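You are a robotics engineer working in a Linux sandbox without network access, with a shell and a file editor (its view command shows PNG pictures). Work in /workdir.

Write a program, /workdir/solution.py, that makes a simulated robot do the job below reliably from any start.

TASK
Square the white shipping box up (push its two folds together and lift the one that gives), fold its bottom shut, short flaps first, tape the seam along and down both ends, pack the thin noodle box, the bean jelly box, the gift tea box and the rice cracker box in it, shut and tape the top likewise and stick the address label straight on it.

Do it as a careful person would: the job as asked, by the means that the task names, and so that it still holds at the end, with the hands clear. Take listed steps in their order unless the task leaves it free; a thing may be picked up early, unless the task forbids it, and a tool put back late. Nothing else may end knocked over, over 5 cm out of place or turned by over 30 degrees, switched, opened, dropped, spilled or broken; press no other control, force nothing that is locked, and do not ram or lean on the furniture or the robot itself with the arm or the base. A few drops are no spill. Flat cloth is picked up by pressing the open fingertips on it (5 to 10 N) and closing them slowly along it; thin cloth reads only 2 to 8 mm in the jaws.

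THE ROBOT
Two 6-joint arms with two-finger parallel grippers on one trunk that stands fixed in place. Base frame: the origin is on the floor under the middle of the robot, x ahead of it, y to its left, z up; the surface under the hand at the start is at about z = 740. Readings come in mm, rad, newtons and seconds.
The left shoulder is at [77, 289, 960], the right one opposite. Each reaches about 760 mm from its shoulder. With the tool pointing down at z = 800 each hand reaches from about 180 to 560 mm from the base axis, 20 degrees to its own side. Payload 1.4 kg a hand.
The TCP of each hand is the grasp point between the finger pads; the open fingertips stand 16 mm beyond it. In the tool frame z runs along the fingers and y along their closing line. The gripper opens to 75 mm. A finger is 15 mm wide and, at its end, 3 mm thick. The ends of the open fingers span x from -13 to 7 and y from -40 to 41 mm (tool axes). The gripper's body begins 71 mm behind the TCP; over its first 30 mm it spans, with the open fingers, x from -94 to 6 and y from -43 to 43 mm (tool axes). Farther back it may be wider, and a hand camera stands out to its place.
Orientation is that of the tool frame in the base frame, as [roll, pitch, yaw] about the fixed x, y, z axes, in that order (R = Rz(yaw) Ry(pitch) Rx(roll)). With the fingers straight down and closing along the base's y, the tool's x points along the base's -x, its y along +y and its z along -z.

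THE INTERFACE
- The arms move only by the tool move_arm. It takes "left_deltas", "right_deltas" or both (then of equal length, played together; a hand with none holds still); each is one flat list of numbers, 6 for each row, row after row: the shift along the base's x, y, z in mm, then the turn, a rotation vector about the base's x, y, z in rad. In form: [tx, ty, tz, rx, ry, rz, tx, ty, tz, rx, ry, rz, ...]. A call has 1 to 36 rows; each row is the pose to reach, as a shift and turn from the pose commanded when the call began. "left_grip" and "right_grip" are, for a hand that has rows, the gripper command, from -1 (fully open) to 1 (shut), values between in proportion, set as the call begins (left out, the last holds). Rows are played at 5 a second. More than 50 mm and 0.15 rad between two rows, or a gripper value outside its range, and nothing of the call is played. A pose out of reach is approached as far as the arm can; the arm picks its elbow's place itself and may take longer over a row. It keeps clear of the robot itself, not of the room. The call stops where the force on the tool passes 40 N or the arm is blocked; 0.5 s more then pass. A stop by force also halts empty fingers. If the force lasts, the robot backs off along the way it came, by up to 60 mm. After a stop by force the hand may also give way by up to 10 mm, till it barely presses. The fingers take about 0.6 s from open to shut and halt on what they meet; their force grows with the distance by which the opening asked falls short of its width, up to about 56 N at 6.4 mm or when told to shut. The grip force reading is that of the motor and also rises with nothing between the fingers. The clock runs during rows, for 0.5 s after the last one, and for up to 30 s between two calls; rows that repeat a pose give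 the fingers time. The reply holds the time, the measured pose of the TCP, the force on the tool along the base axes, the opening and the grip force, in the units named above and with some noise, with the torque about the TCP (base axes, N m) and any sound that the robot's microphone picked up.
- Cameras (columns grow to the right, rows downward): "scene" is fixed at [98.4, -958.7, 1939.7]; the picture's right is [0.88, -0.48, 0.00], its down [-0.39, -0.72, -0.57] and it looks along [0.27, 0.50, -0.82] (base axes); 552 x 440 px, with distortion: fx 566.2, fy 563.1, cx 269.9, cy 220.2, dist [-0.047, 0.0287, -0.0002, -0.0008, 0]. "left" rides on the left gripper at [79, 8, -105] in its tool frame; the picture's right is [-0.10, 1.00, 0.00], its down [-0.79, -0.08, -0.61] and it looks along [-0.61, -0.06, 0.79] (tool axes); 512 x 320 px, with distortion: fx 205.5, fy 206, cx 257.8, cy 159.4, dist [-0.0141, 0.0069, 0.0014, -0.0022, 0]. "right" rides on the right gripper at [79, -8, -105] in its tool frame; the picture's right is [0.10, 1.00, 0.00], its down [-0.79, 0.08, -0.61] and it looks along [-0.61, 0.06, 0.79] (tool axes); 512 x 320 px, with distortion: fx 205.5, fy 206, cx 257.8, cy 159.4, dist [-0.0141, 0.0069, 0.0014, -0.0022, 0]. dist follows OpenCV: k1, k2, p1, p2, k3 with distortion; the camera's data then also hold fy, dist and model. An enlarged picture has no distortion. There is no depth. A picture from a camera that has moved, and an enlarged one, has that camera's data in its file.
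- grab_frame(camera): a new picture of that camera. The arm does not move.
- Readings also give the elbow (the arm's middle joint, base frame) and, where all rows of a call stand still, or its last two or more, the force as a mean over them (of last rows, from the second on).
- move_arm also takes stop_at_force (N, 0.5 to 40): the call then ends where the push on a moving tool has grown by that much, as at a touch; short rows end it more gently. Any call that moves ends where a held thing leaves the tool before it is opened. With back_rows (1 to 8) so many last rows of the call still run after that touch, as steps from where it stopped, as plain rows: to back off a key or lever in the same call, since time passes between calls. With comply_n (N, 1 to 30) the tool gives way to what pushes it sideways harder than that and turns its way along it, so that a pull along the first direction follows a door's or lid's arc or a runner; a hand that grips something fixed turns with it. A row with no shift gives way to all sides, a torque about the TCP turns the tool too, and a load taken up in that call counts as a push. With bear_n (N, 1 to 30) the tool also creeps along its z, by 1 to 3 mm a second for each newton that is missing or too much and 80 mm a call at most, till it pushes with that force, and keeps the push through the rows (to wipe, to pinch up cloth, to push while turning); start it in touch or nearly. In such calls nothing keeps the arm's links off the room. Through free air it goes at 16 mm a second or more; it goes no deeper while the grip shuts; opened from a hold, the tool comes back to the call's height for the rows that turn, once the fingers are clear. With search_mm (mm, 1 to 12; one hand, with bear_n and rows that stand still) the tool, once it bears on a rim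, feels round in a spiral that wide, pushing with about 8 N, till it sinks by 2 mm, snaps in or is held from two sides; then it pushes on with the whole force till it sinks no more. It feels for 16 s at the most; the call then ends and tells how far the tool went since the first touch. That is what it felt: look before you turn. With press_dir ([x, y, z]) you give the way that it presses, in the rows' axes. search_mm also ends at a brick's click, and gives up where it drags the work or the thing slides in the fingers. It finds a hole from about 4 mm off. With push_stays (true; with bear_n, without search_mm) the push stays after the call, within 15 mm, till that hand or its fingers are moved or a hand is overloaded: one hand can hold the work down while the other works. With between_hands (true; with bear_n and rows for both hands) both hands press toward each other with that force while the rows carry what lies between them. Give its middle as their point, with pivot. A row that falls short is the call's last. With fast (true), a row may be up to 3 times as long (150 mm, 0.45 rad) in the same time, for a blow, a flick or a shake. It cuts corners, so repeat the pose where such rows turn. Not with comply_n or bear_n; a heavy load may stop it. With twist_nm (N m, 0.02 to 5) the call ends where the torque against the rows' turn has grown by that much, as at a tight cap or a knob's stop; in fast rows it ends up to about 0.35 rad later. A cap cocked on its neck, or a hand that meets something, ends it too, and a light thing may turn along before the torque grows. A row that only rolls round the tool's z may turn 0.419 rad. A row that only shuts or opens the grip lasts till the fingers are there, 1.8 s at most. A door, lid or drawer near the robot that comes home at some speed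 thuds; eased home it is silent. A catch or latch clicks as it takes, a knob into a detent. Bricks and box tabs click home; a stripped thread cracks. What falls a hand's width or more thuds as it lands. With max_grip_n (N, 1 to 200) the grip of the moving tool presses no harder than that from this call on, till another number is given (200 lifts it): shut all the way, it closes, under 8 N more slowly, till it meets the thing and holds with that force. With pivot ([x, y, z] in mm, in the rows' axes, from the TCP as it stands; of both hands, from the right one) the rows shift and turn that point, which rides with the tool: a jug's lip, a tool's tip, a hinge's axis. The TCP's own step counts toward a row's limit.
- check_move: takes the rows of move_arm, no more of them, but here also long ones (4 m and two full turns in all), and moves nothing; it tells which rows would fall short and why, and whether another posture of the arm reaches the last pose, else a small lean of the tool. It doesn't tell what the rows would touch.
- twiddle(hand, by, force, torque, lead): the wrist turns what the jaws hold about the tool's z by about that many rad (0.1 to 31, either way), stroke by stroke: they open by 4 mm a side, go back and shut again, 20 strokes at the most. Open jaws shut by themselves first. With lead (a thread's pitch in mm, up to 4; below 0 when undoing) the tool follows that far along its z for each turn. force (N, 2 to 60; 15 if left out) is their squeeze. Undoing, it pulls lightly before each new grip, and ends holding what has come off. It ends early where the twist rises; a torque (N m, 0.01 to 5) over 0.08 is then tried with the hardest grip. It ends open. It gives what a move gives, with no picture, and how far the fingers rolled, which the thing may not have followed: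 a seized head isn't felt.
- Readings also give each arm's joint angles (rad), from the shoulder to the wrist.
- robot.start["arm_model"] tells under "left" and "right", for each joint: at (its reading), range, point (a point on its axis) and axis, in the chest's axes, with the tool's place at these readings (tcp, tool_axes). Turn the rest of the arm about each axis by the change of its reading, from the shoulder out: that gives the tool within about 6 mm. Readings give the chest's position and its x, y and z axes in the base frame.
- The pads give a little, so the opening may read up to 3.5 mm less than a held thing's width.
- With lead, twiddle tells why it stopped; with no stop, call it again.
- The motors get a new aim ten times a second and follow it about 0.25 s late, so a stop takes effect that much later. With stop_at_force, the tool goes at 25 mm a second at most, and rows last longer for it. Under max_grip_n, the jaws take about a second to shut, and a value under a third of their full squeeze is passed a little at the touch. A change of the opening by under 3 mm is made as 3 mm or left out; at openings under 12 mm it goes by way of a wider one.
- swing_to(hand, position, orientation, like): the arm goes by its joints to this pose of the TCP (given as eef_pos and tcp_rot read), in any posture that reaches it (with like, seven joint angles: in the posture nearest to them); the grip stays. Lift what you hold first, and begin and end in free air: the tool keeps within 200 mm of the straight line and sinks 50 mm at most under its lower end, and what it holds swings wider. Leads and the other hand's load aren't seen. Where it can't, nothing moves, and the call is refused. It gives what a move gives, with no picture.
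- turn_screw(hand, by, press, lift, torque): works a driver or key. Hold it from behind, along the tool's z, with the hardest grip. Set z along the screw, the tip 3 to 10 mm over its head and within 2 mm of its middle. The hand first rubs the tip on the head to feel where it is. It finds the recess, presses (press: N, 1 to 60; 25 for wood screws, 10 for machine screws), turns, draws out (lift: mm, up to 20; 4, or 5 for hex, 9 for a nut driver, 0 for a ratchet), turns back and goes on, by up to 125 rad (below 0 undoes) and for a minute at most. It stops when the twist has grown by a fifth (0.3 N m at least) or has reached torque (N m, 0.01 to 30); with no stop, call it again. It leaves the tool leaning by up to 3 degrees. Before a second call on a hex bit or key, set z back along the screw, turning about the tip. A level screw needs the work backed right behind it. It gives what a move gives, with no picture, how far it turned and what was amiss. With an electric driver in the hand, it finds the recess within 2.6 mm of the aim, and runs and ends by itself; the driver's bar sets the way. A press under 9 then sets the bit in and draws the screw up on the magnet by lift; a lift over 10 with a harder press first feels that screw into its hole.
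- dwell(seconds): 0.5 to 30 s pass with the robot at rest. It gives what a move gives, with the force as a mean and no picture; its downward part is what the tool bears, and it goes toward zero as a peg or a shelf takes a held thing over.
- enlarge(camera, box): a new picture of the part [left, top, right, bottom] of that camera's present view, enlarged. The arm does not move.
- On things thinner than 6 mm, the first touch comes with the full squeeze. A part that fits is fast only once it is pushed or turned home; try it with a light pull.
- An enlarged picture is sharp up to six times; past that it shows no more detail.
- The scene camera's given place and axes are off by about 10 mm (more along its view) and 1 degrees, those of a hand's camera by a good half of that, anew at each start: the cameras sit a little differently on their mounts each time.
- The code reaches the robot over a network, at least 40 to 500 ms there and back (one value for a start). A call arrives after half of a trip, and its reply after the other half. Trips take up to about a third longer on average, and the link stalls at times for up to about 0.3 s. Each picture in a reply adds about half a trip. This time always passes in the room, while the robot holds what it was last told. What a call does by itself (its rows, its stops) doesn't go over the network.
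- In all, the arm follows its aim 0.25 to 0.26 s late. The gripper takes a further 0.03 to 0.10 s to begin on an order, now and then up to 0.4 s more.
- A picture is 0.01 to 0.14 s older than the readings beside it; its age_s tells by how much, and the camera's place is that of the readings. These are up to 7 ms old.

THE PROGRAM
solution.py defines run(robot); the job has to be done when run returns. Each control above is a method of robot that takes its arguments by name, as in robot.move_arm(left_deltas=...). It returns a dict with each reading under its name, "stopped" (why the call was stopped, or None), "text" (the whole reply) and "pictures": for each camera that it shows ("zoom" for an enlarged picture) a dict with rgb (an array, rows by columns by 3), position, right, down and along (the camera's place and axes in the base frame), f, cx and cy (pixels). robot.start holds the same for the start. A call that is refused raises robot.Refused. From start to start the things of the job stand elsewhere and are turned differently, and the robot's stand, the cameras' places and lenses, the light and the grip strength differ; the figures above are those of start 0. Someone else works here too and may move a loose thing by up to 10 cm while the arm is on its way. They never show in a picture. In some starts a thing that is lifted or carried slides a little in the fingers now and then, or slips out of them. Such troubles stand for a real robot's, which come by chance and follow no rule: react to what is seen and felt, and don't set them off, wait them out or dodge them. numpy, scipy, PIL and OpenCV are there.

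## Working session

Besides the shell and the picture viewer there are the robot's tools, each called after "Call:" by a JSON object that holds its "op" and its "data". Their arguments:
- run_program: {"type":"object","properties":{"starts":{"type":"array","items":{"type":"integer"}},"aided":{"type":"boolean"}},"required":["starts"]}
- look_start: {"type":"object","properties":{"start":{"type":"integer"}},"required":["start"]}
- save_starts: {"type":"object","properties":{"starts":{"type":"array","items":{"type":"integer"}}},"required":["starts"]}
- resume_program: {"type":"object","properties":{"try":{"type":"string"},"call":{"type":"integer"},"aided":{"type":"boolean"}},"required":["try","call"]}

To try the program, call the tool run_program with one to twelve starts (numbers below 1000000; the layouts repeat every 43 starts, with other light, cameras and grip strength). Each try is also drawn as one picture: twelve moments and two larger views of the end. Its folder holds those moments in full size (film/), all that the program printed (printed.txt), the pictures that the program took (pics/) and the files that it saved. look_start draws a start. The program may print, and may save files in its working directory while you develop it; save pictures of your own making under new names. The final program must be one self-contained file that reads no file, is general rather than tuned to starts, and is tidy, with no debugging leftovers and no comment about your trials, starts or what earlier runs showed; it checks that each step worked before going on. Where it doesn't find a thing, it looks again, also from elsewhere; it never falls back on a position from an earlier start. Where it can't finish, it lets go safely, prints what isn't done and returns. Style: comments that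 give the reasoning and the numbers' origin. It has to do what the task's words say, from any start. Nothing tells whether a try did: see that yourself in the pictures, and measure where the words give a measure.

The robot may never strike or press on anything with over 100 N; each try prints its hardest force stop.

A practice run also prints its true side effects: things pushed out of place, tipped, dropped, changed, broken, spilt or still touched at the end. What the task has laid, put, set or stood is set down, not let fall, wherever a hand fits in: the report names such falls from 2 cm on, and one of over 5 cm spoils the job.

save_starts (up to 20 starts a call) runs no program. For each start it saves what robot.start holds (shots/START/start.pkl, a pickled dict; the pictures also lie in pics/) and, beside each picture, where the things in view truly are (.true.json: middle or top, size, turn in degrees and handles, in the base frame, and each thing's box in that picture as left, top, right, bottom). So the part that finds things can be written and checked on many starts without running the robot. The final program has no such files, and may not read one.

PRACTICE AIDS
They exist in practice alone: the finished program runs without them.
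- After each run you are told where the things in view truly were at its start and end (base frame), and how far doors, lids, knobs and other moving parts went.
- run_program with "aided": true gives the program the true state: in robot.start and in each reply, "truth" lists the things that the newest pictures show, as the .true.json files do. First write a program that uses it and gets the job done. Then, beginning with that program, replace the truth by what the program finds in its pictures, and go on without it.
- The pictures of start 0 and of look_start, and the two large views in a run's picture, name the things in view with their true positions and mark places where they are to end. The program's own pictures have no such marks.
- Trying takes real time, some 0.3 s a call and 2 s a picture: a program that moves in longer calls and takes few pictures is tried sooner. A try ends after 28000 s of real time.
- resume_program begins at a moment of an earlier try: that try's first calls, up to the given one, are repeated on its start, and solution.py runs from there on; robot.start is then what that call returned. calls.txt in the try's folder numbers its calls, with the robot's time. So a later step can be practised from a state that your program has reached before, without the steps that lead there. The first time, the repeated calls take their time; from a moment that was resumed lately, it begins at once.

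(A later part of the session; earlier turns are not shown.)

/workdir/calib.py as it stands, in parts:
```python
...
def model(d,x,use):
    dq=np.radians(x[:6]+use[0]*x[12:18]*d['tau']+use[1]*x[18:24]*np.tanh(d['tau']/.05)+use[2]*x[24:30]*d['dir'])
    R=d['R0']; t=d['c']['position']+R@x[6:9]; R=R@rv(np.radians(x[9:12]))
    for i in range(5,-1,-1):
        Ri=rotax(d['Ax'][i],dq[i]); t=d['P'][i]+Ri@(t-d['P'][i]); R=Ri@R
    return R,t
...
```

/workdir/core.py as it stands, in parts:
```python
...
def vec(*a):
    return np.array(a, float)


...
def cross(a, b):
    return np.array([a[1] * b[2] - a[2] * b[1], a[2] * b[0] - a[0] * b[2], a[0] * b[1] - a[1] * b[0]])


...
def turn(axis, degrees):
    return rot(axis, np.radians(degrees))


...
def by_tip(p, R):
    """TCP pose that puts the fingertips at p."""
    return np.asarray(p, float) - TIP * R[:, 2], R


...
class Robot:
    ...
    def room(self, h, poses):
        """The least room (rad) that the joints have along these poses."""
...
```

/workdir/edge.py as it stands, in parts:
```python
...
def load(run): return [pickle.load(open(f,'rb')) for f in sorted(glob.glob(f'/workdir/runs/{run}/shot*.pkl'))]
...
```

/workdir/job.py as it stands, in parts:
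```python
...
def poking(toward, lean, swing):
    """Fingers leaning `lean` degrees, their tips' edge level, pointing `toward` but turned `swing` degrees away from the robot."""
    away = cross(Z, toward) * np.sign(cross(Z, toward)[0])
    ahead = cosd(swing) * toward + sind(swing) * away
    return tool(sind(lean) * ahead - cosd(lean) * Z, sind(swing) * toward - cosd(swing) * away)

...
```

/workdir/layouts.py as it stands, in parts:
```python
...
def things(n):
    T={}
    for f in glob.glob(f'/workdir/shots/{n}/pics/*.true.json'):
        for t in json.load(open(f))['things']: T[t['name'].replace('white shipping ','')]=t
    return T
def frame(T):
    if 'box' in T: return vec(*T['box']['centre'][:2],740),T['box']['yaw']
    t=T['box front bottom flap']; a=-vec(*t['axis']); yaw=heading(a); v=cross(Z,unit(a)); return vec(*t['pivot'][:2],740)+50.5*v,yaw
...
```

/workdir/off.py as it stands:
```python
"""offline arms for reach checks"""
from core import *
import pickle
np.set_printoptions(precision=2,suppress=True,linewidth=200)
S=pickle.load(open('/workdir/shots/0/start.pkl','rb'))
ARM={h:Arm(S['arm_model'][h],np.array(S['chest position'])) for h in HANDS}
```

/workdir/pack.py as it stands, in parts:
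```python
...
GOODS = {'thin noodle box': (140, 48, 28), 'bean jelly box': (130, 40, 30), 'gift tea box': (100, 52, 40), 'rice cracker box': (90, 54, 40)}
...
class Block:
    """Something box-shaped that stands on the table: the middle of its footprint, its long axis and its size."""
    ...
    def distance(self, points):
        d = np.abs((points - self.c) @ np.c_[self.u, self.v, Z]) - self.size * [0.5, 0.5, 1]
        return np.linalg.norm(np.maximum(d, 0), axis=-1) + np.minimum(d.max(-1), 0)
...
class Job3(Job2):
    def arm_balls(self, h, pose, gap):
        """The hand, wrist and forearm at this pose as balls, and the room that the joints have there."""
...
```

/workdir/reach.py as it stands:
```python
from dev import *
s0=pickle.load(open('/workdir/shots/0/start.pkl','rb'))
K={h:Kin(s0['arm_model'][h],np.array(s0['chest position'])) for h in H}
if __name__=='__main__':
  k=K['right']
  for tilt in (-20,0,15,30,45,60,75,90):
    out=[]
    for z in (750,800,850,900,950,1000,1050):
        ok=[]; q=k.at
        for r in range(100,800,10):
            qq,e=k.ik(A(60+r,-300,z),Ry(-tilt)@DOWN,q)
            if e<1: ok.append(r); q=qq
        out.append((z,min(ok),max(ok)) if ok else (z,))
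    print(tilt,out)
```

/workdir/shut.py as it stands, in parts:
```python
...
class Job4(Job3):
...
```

View /workdir/v/a.png

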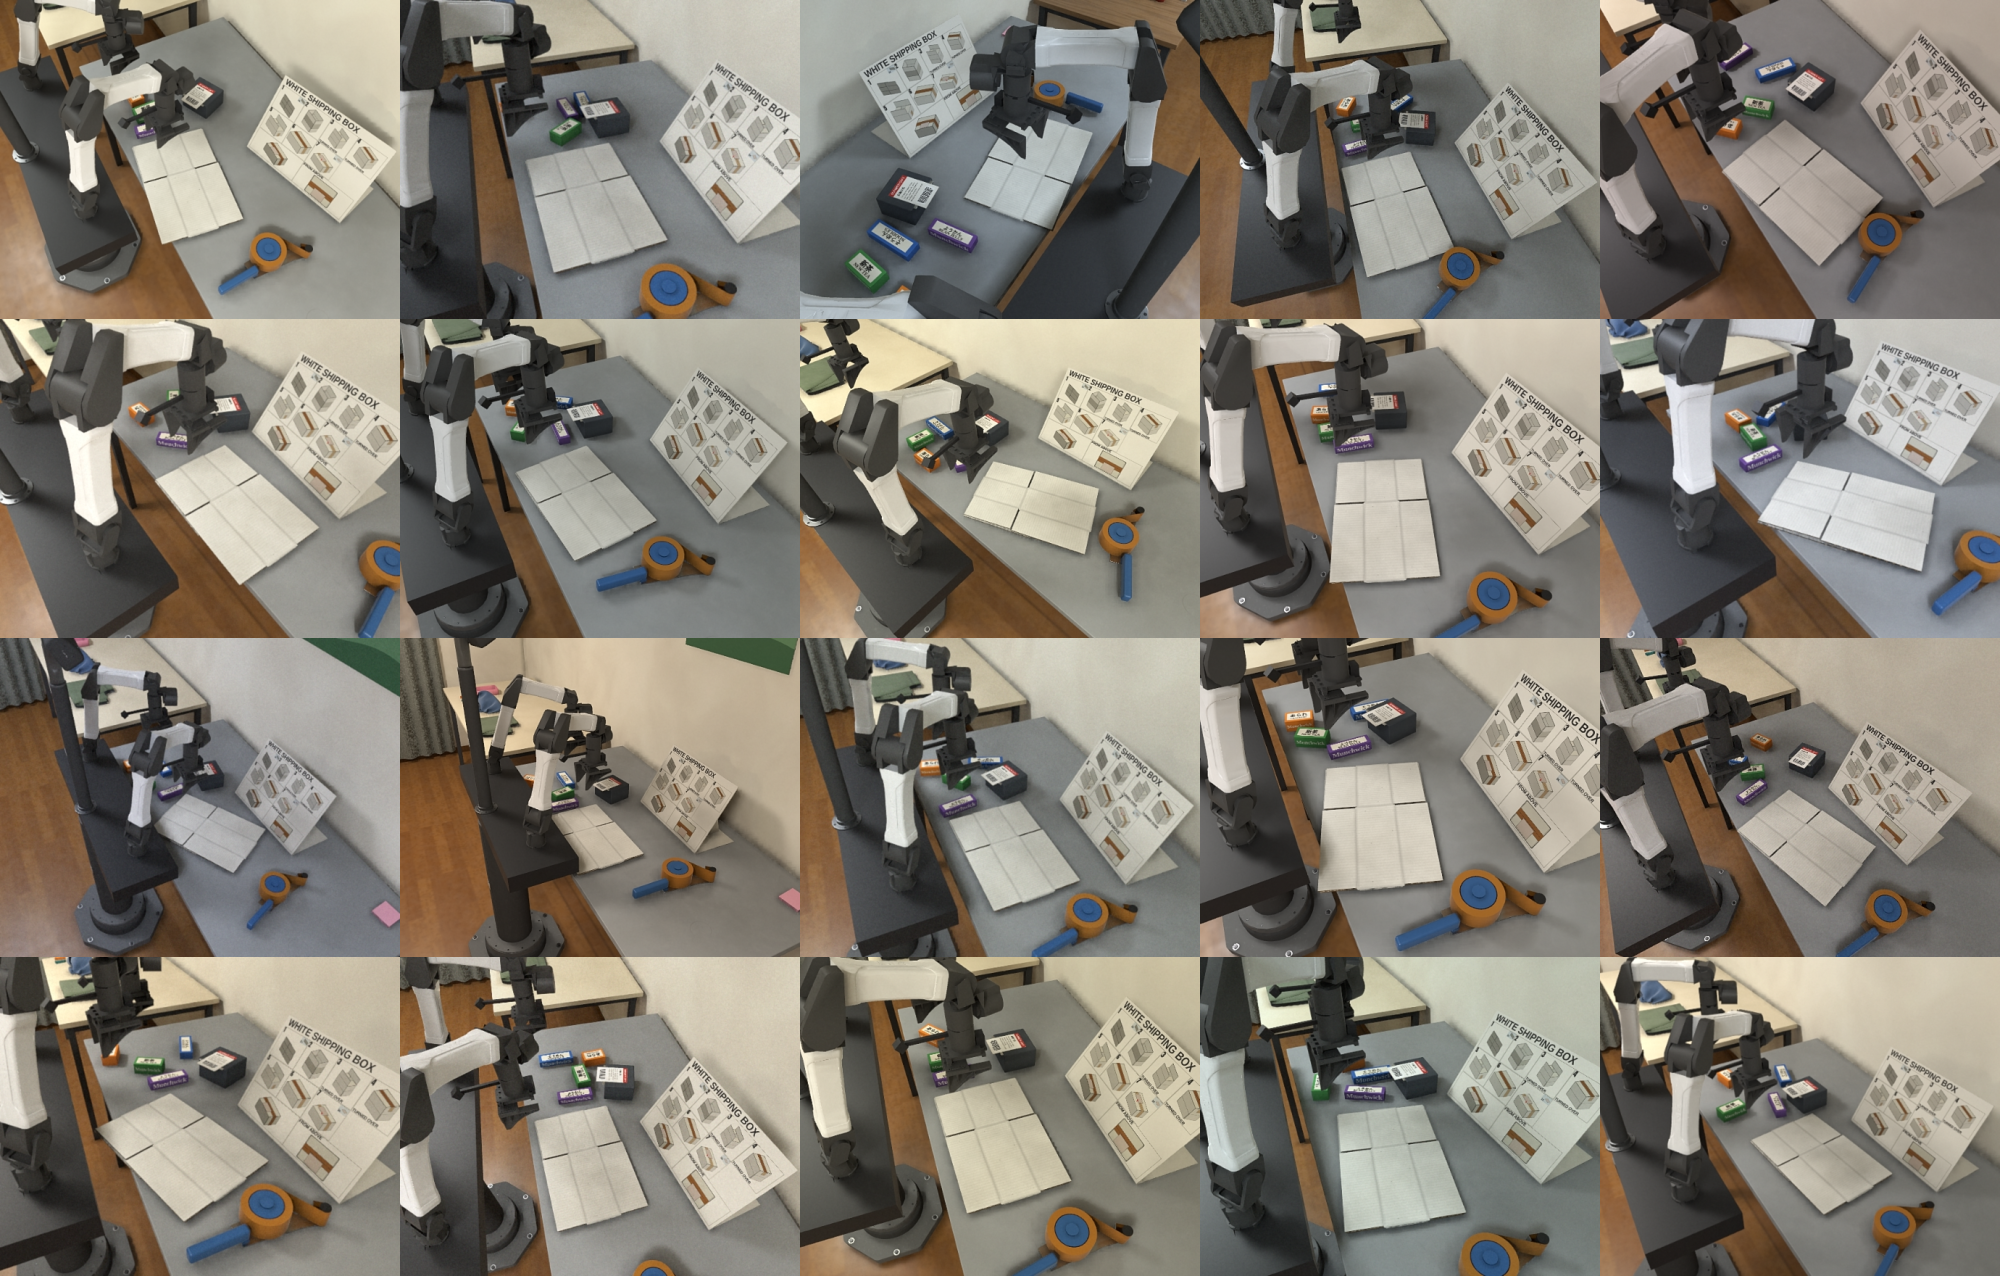

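```bash
cd /workdir && cat runs/007_start0/solution.py; cat calib.py | head -30; cat mont.py; python3 mont.py 007_start7 2,4,7,10,13,16,19,22,25,28,31,34,37,40,43,45 4 400; python3 - <<'E'
import pickle,numpy as np
np.set_printoptions(precision=1,suppress=True,linewidth=200)
for n in range(20):
    s=pickle.load(open(f'/workdir/shots/{n}/start.pkl','rb')); c=s['pictures']['scene']; l=s['pictures']['left']
    print(n,np.array(c['position']),round(c['f']),np.array(s['left_eef_pos']),np.array(s['right_eef_pos']),l['rgb'].shape,round(l['f']),s['chest position'])
print(c.keys())
E
```

```text
import sys; sys.path.insert(0,'/workdir')
from dev import *
def run(robot):
    b=Bot(robot); t=b.truth['box inside']; Rb=Rz(t['yaw']); u,v=Rb[:,0],Rb[:,1]; Z=A(0,0,1)
    O=A(*t['top'][:2],750)-120*u+44.5*v
    out=np.array([O+a*u+c*v for a in np.linspace(0,412,9) for c in (-136,136)]+[O+a*u+c*v for a in (0,412) for c in np.linspace(-100,100,5)])
    park={'left':([250,420,1020],radial('left',[250,420,0],10)),'right':([150,-550,1020],radial('right',[150,-550,0],10))}
    b.jgo(**park,grip={'left':1,'right':1})
    b.shot('scene'); b.look(O+206*u,420)
    rng=np.random.default_rng(1)
    for h in H:
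        K=b.K[h]; n=0; tries=0
        while n<22 and tries<200000:
            tries+=1
            q=rng.uniform(K.rng[:,0]+.1,K.rng[:,1]-.1); q[0]=rng.uniform(-.5,1.3); q[1]=rng.uniform(-.5,1.4); q[4]=rng.uniform(.6,2.5)
            p,R,P,_=K.fk(q,True); c=camof(h,p,R)
            if not(830<p[2]<1080 and 230<p[0]<560 and -560<p[1]<200 and c['position'][2]>880 and R[2,2]<-0.3 and P[3:,0].min()>150): continue
            if p[2]<880 and p[1]>O[1]-30: continue
            d=(out-c['position'])@c['along']; uv=proj(c,out)
            vis=(d>30)&(uv[:,0]>5)&(uv[:,0]<507)&(uv[:,1]>5)&(uv[:,1]<315)&~((abs(uv[:,0]-258)<120)&(uv[:,1]>215))&~((abs(uv[:,0]-258)<45)&(uv[:,1]>140))
            if vis.mean()<0.7: continue
            q0=b.q(h)
            if min(K.fk(q0+(q-q0)*a)[0][2] for a in np.linspace(.1,.9,9))<830: continue
            if np.abs(q-q0).max()>1.8: continue
            try: qgo(b,h,q,fast=True,v=100,w=0.3); b.rows({h:[b.cmd[h]]*2})
            except robot.Refused as e: b.p(e); continue
            b.shot(h); n+=1
        b.p(h,n,tries)
        b.jgo(**{h:park[h]})
from edge import *
from reach import K
np.set_printoptions(precision=2)
def grav(k,q):
    p,R,P,Ax=k.fk(q,True)
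    com=[(P[1]+P[2])/2,(P[2]+P[3])/2,(P[3]+P[4])/2,(P[4]+P[5])/2,p+R@A(-40,0,-100)]; m=[1.24,.85,.46,.35,.7]
    return np.array([sum(Ax[i]@np.cross(com[j]-P[i],A(0,0,-9.81*m[j])) for j in range(max(0,i-1),5))/1000 for i in range(6)]),P,Ax
P0,T0,N0,I0=sample(flat_edges())
def data(run,h):
    S=load(run); F=pickle.load(open(f'runs/{run}/fit.pkl','rb')); Rb,O=cartonframe(S[0]); D=[]; qp=None
    for c,(R,t,res,(m,n,ok)) in zip(S,F):
        if c['cam']!=h: continue
        q=np.array(c['state'][h+'_joint angles'])[[0,1,3,4,5,6]]
        dirn=np.sign(q-qp) if qp is not None else 0*q; qp=q
        if np.nanmedian(np.abs(res))>.3 or np.linalg.norm(t-c['position'])>25: continue
        good=ok&(np.abs(np.nan_to_num(res,nan=9))<1)
        tau,P,Ax=grav(K[h],q)
        D.append(dict(c=c,q=q,tau=tau,P=P,Ax=Ax,dir=dirn,W=(O+P0@Rb.T)[good],m=m[good],n=n[good],R=R,t=t,fkerr=K[h].fk(q)[0]-c['state'][h+'_eef_pos'],R0=camR(c)))
    return D
def model(d,x,use):
    dq=np.radians(x[:6]+use[0]*x[12:18]*d['tau']+use[1]*x[18:24]*np.tanh(d['tau']/.05)+use[2]*x[24:30]*d['dir'])
    R=d['R0']; t=d['c']['position']+R@x[6:9]; R=R@rv(np.radians(x[9:12]))
    for i in range(5,-1,-1):
        Ri=rotax(d['Ax'][i],dq[i]); t=d['P'][i]+Ri@(t-d['P'][i]); R=Ri@R
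    return R,t
if __name__=='__main__':
  for run in ('007_start0','007_start1','007_start7'):
    for h in H:
        D=data(run,h); print(run,h,len(D),'fkerr',np.abs([d['fkerr'] for d in D]).max(0))
        for use in ((0,0,0),(1,0,0),(1,1,0),(1,1,1)):
import sys,glob,pickle,cv2,numpy as np
run=sorted(glob.glob('/workdir/runs/*'))[-1] if len(sys.argv)<2 or sys.argv[1]=='-' else glob.glob('/workdir/runs/'+sys.argv[1]+'*')[0]
f=sorted(glob.glob(run+'/shot*.pkl'))
idx=list(range(len(f))) if len(sys.argv)<3 or sys.argv[2]=='-' else list(eval('['+sys.argv[2]+']'))
cols=int(sys.argv[3]) if len(sys.argv)>3 else 3
W=int(sys.argv[4]) if len(sys.argv)>4 else 500; Hh=int(W*0.78)
ims=[]
for i in idx:
    if i>=len(f): continue
    p=pickle.load(open(f[i],'rb')); im=np.ascontiguousarray(p['rgb'][...,::-1])
    k=min(W/im.shape[1],Hh/im.shape[0]); im=cv2.resize(im,None,fx=k,fy=k,interpolation=cv2.INTER_AREA if k<1 else cv2.INTER_CUBIC)
    c=np.zeros((Hh,W,3),np.uint8); c[:im.shape[0],:im.shape[1]]=im[:Hh,:W]
    cv2.putText(c,f"{i} {p['cam'][0]} {p['tag']}",(3,14),0,0.5,(0,255,255),1); ims.append(c)
while len(ims)%cols: ims.append(ims[0]*0)
cv2.imwrite('/workdir/v/a.png',np.vstack([np.hstack(ims[i:i+cols]) for i in range(0,len(ims),cols)])); print(run,len(f))
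/workdir/runs/007_start7 46
0 [  98.4 -958.7 1939.7] 566 [315.7 108.  980.1] [ 332.6 -212.6  957.9] (320, 512, 3) 206 [0.1, -0.2, 959.8]
1 [ 266.8 -769.9 1423.8] 471 [227.5 502.3 983.7] [271.3 -37.2 957.4] (320, 512, 3) 206 [0.1, -0.0, 959.9]
2 [  -4.1  412.1 1680.8] 550 [284.2 433.5 956.2] [ 294.4 -158.6 1020.6] (320, 512, 3) 206 [0.1, 0.1, 960.1]
3 [ 261.1 -648.3 1592.7] 387 [312.3 539.4 959. ] [ 315.7 -110.2  957.9] (320, 512, 3) 206 [0.0, -0.1, 960.0]
4 [ 247.  -665.  1664.1] 474 [321.7  88.  958.6] [ 293.  -161.2 1024.6] (320, 512, 3) 206 [-0.1, -0.1, 960.1]
5 [  38.3 -685.3 1485.4] 433 [276.5 442.7 989. ] [ 342.1 -193.   957.4] (320, 512, 3) 206 [0.2, -0.0, 959.8]
6 [   95.6 -1012.7  1682.4] 566 [309.4 127.  958.1] [ 309.1 -125.7  983.8] (320, 512, 3) 206 [-0.1, 0.1, 959.8]
7 [ -25.  -710.6 1567.5] 405 [297.2 401.1 983.1] [ 296.  -257.2  958.4] (320, 512, 3) 206 [0.1, 0.1, 959.9]
8 [ 267.8 -852.4 1550.6] 469 [285.5 425.2 997. ] [ 350.3 -182.8  957.3] (320, 512, 3) 206 [-0.1, 0.0, 960.0]
9 [ -45.2 -788.6 1408.1] 494 [293.8 410.9 958.3] [ 328.6 -269.9  959.5] (320, 512, 3) 206 [0.1, 0.2, 960.1]
10 [ -195.3 -1232.9  2024.9] 566 [ 293.6  160.6 1012.4] [ 304.7 -136.3  959.1] (320, 512, 3) 206 [-0.2, 0.1, 960.0]
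11 [ -249.3 -1415.8  1723.1] 566 [351.3 181.  957.8] [ 310.4 -124.8  958.1] (320, 512, 3) 206 [0.1, 0.1, 960.1]
12 [   22.5 -1003.6  1679.2] 566 [ 284.7  175.3 1004.5] [259.9 -78.7 983.3] (320, 512, 3) 206 [0.0, -0.0, 960.0]
13 [ 172.4 -882.7 1472. ] 513 [314.4 110.9 958.3] [ 301.4 -144.3  993.4] (320, 512, 3) 206 [0.1, 0.1, 959.9]
14 [ 219.9 -761.  1558.9] 376 [284.9 427.8 955.7] [ 285.3 -172.8 1022.9] (320, 512, 3) 206 [-0.0, 0.0, 959.9]
15 [ 180.5 -848.2 1381.2] 483 [356.3 171.4 957.8] [ 266.2  -63.7 1002. ] (320, 512, 3) 206 [0.0, -0.2, 960.2]
16 [ 370.8 -600.7 1620.7] 412 [346.7 236.1 998.8] [269.2 -47.3 957.5] (320, 512, 3) 206 [-0.1, -0.2, 959.9]
17 [ 272.  -788.9 1506.6] 466 [315.8 111.9 957.6] [ 343.1 -194.8  957.5] (320, 512, 3) 206 [0.0, -0.0, 960.1]
18 [ 206.6 -720.4 1398. ] 459 [301.4 146.  988.7] [258.9 -89.  999.2] (320, 512, 3) 206 [0.0, 0.0, 959.9]
19 [  -44.3 -1077.2  1661.9] 566 [ 290.8  163.2 1023.9] [ 316.  -106.9  958.8] (320, 512, 3) 206 [0.1, -0.1, 960.0]
dict_keys(['position', 'right', 'down', 'along', 'f', 'cx', 'cy', 'fy', 'dist', 'model', 'age_s', 'rgb'])
```

View /workdir/v/a.png

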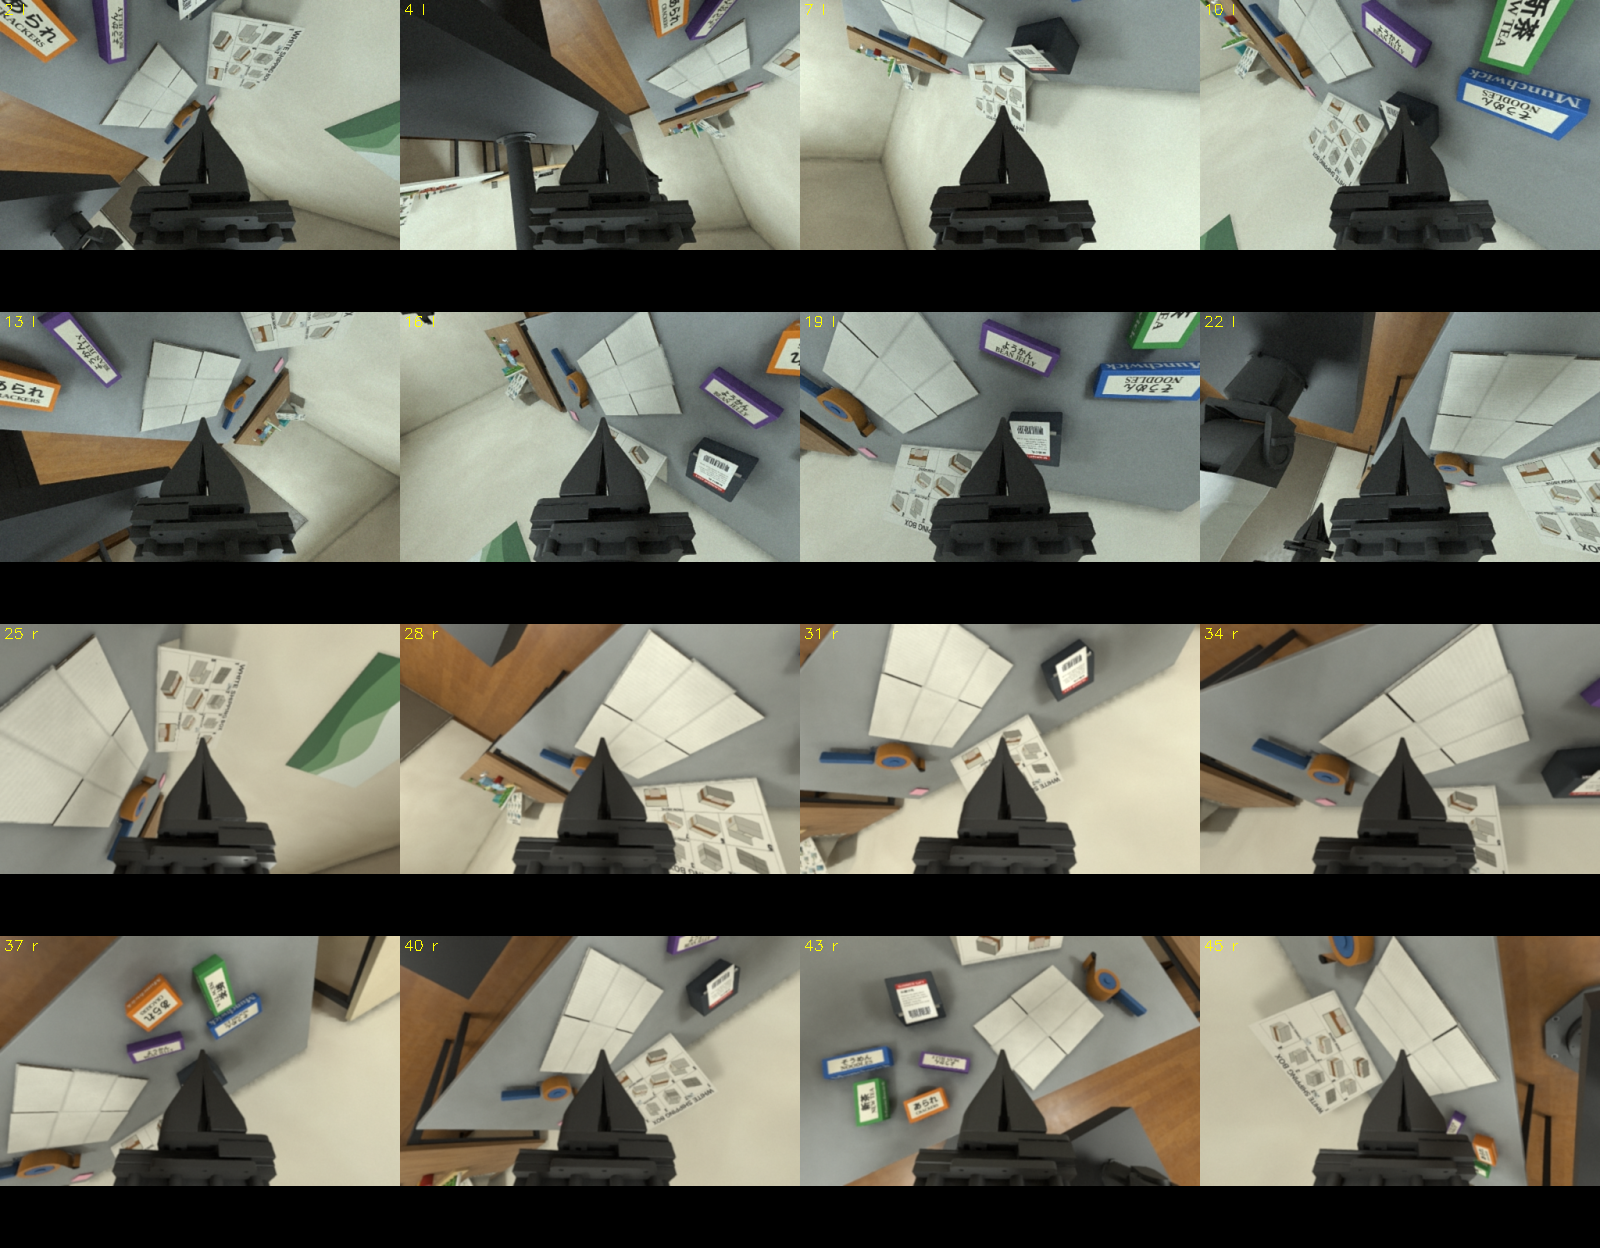

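```bash
cd /workdir
cat > t5.py <<'E'
from off import *
from layouts import things,frame
from shut import *
class R: start=S
b=Job4(R)
for n in range(20):
    T=things(n); O,yaw=frame(T); u=turn(Z,yaw)[:,0]; v=cross(Z,u)
    l=T['address label']; a=turn(Z,l['yaw']+90)[:,0]
    B={k.split()[1][:5]:Block(T[k]['centre'],turn(Z,T[k]['yaw'])[:,0],s) for k,s in GOODS.items() if k in T}; B['feed']=Block(vec(*l['centre'])+26*a,a,(118,120,75))
    s=f'{n:2d} O={O[:2].round()} {yaw:4.0f} R'
    for lean,sw in ((20,0),(20,15),(22,30)):
        s+=f" {min(b.room('right',[by_tip(O+(302)*u+z*Z,poking(-u,lean,sw))]) for z in (8,30)):5.2f}"
    s+=' L'
    for lean,sw in ((30,0),(32,25),(38,25),(45,25)):
        pose=by_tip(O-131*u,poking(u,lean,sw)); P,r,room=b.arm_balls('left',pose,0); d={k:(x.distance(P)-r).min() for k,x in B.items()}; k=min(d,key=d.get)
        s+=f" | {room:5.2f} {k:5s}{d[k]:4.0f}"
    W=np.array([O-(123+t)*u+t*Z+w*v for t in range(0,120,5) for w in range(-135,136,15)])
    need={k:next(sh for sh in range(0,200,5) if x.distance(W+sh*u).min()>8) for k,x in B.items()}
    print(s,' shift',{k:x for k,x in need.items() if x})
E
python3 t5.py; cat top.py
```

```text
 0 O=[ 407. -203.]  -99 R  0.51  0.63  0.76 L |  0.83 jelly  -5 |  1.09 jelly  -7 |  1.08 jelly -10 |  1.04 jelly -14  shift {'jelly': 15, 'feed': 25}
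 1 O=[440. -65.]  -90 R  0.56  0.70  0.87 L |  1.02 tea    -6 |  1.14 tea    -7 |  1.06 tea   -12 |  0.96 tea   -18  shift {'tea': 20, 'feed': 55}
 2 O=[ 353. -236.]  -79 R  0.12  0.24  0.35 L |  0.99 jelly  29 |  0.54 jelly  13 |  0.53 jelly   6 |  0.53 jelly  -1  shift {}
 3 O=[ 363. -130.]  -87 R  0.55  0.66  0.79 L |  1.11 jelly   6 |  0.87 jelly   3 |  0.78 jelly  -2 |  0.70 jelly  -8  shift {'feed': 50}
 4 O=[ 461. -236.]  -78 R -0.39 -0.34 -0.26 L |  0.99 tea     4 |  0.67 crack   2 |  0.66 crack  -4 |  0.65 crack -11  shift {'tea': 25, 'crack': 5}
 5 O=[ 431. -212.]  -92 R  0.24  0.39  0.54 L |  0.93 jelly   3 |  0.96 jelly   3 |  0.94 jelly  -2 |  0.92 jelly  -8  shift {}
 6 O=[ 429. -125.]  -85 R  0.33  0.48  0.64 L |  1.09 jelly   7 |  0.97 jelly  13 |  0.96 jelly   9 |  0.93 jelly   8  shift {'feed': 50}
 7 O=[ 457. -307.]  -68 R -0.71 -0.68 -0.64 L |  0.80 jelly  17 |  0.36 jelly  12 |  0.37 jelly   6 |  0.37 jelly  -1  shift {}
 8 O=[ 447. -252.] -108 R  0.49  0.62  0.76 L | -0.32 jelly  19 |  0.37 jelly  12 |  0.72 jelly   6 |  0.79 jelly  -1  shift {}
 9 O=[ 408. -275.]  -59 R -0.59 -0.56 -0.53 L |  0.59 jelly  19 |  0.12 jelly  12 |  0.13 jelly   6 |  0.15 jelly  -1  shift {}
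10 O=[ 349. -160.]  -60 R -0.10 -0.16  0.07 L |  0.66 jelly   4 |  0.17 jelly   8 |  0.17 jelly   6 |  0.19 tea     3  shift {'jelly': 35}
11 O=[ 307. -112.]  -90 R  0.74  0.84  0.93 L |  0.94 jelly -13 |  0.67 jelly -16 |  0.59 jelly -18 |  0.51 jelly -20  shift {'jelly': 30}
12 O=[ 405. -116.]  -90 R  0.55  0.68  0.82 L |  1.07 feed  -30 |  1.07 feed  -11 |  1.00 feed  -10 |  0.91 feed  -12  shift {'jelly': 25, 'feed': 65}
13 O=[ 394. -205.] -109 R  0.70  0.81  0.93 L |  0.43 feed   -5 |  1.01 feed  -23 |  1.03 feed  -24 |  0.94 feed  -24  shift {'jelly': 5}
14 O=[ 472. -244.]  -72 R -0.56 -0.51 -0.46 L |  1.00 jelly  16 |  0.55 jelly   3 |  0.55 jelly  -2 |  0.55 jelly  -7  shift {}
15 O=[ 366. -122.]  -72 R  0.24  0.37  0.51 L |  0.87 jelly  17 |  0.59 jelly  44 |  0.57 jelly  45 |  0.48 jelly  47  shift {}
16 O=[476. -47.]  -89 R  0.44  0.61  0.79 L |  0.90 jelly   4 |  1.12 jelly  -5 |  1.04 jelly  -7 |  0.94 jelly  -9  shift {'feed': 55}
17 O=[ 440. -165.]  -90 R  0.32  0.47  0.62 L |  1.00 jelly   4 |  1.01 jelly  -3 |  1.00 jelly  -5 |  0.97 jelly  -8  shift {'jelly': 5, 'feed': 55}
18 O=[419. -82.] -101 R  0.81  0.93  0.94 L |  0.81 feed  -21 |  1.08 feed   -4 |  0.99 jelly  -5 |  0.88 jelly  -8  shift {'feed': 55}
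19 O=[ 493. -170.]  -84 R -0.23 -0.15 -0.05 L |  0.92 jelly   4 |  0.93 jelly   1 |  0.92 jelly  -2 |  0.89 jelly  -7  shift {'feed': 75}
import pickle,cv2,numpy as np,sys
def topview(pic,z=740,x=(100,900),y=(-900,500),s=3.3):
    xs=np.arange(x[1],x[0],-s); ys=np.arange(y[1],y[0],-s)
    Yy,Xx=np.meshgrid(ys,xs); P=np.dstack([Xx,Yy,Xx*0+z])-np.array(pic['position'])
    d=P@np.array(pic['along']); a=P@np.array(pic['right'])/d; b=P@np.array(pic['down'])/d
    k=pic.get('dist')
    if k is not None: r=a*a+b*b; f=1+k[0]*r+k[1]*r*r; a,b=a*f,b*f
    return cv2.remap(np.ascontiguousarray(pic['rgb'][...,::-1]),(pic['cx']+pic['f']*a).astype('f'),(pic['cy']+pic.get('fy',pic['f'])*b).astype('f'),cv2.INTER_LINEAR)
if __name__=='__main__':
    ims=[]
    for n in range(20):
        S=pickle.load(open(f'shots/{n}/start.pkl','rb')); im=topview(S['pictures']['scene'],s=3.5)
        for (x,y) in ((380,-200),(380,0),(380,-400)): cv2.drawMarker(im,(int((500-y)/3.5),int((900-x)/3.5)),(0,0,255),0,8)
        cv2.putText(im,str(n),(3,16),0,0.6,(0,255,255),2); ims.append(im)
    cv2.imwrite('v/a.png',np.vstack([np.hstack(ims[i:i+4]) for i in range(0,20,4)]))
```

```bash
cd /workdir && for r in 032 033; do grep -E "pressed|dragged|slid" runs/${r}_start0/log.txt | cut -c1-170; done; grep -n "slide\|def run" -A3 runs/033_start0/solution.py | head -20; python3 top.py
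```

```text
slid [21.2 28.2  0. ] -5.0
## checkpoint slid call 3
pressed t=5.6 r tip=[ 389.8 -286.9  752.8] e=[-3.3 -0.1  1.8] er=[-0.3  0.5  0.1] F=[-0.3  0.   6.7] g=74.9
dragged t=7.9 r tip=[ 361.5 -334.   752.3] e=[1.6 5.6 1.3] er=[ 1.3 -0.1 -0.5] F=[3.4 1.6 4.1] g=74.9
slid [-20.9 -27.3   0. ] [-46.8 -52.2   0. ] -7.0
slid [25.4 23.9  0. ] -7.0
pressed t=14.7 r tip=[ 370.6 -316.8  752.6] e=[-3.9 -1.3  1.6] er=[-0.1  0.8 -0.1] F=[-2.6 -0.7  7.2] g=74.9
dragged t=16.4 r tip=[ 359.6 -335.5  752. ] e=[-0.3  4.1  1. ] er=[ 1.2  0.  -0.3] F=[3.4 1.2 5. ] g=74.9
slid [-7.5 -9.1  0. ] [-25.4 -23.9   0. ] -6.000000000000014
slid [17.6 14.3  0. ] -6.000000000000014
pressed t=23.2 r tip=[ 364.9 -325.1  752.5] e=[-3.5 -0.   1.5] er=[ 0.1  0.6 -0. ] F=[-1.1  0.3  6.6] g=74.9
dragged t=24.7 r tip=[ 357.8 -337.4  752.5] e=[-2.   2.3  1.5] er=[0.8 0.2 0.2] F=[-2.1  2.7  4.1] g=74.9
slid [-3.  -4.2  0. ] [-17.6 -14.3   0. ] -6.000000000000014
slid [14.6 10.   0. ] -6.000000000000014
## checkpoint slid call 18
3:def run(robot):
4-    b=Job(robot); b.load_cal(0)
5:    b.slide(vec(360,-255,740),-90); b.save('slid')
6-    c,u,a=b.square(); b.save('squared')
7-    if a<70: return
8-    v=cross(Z,u)
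```

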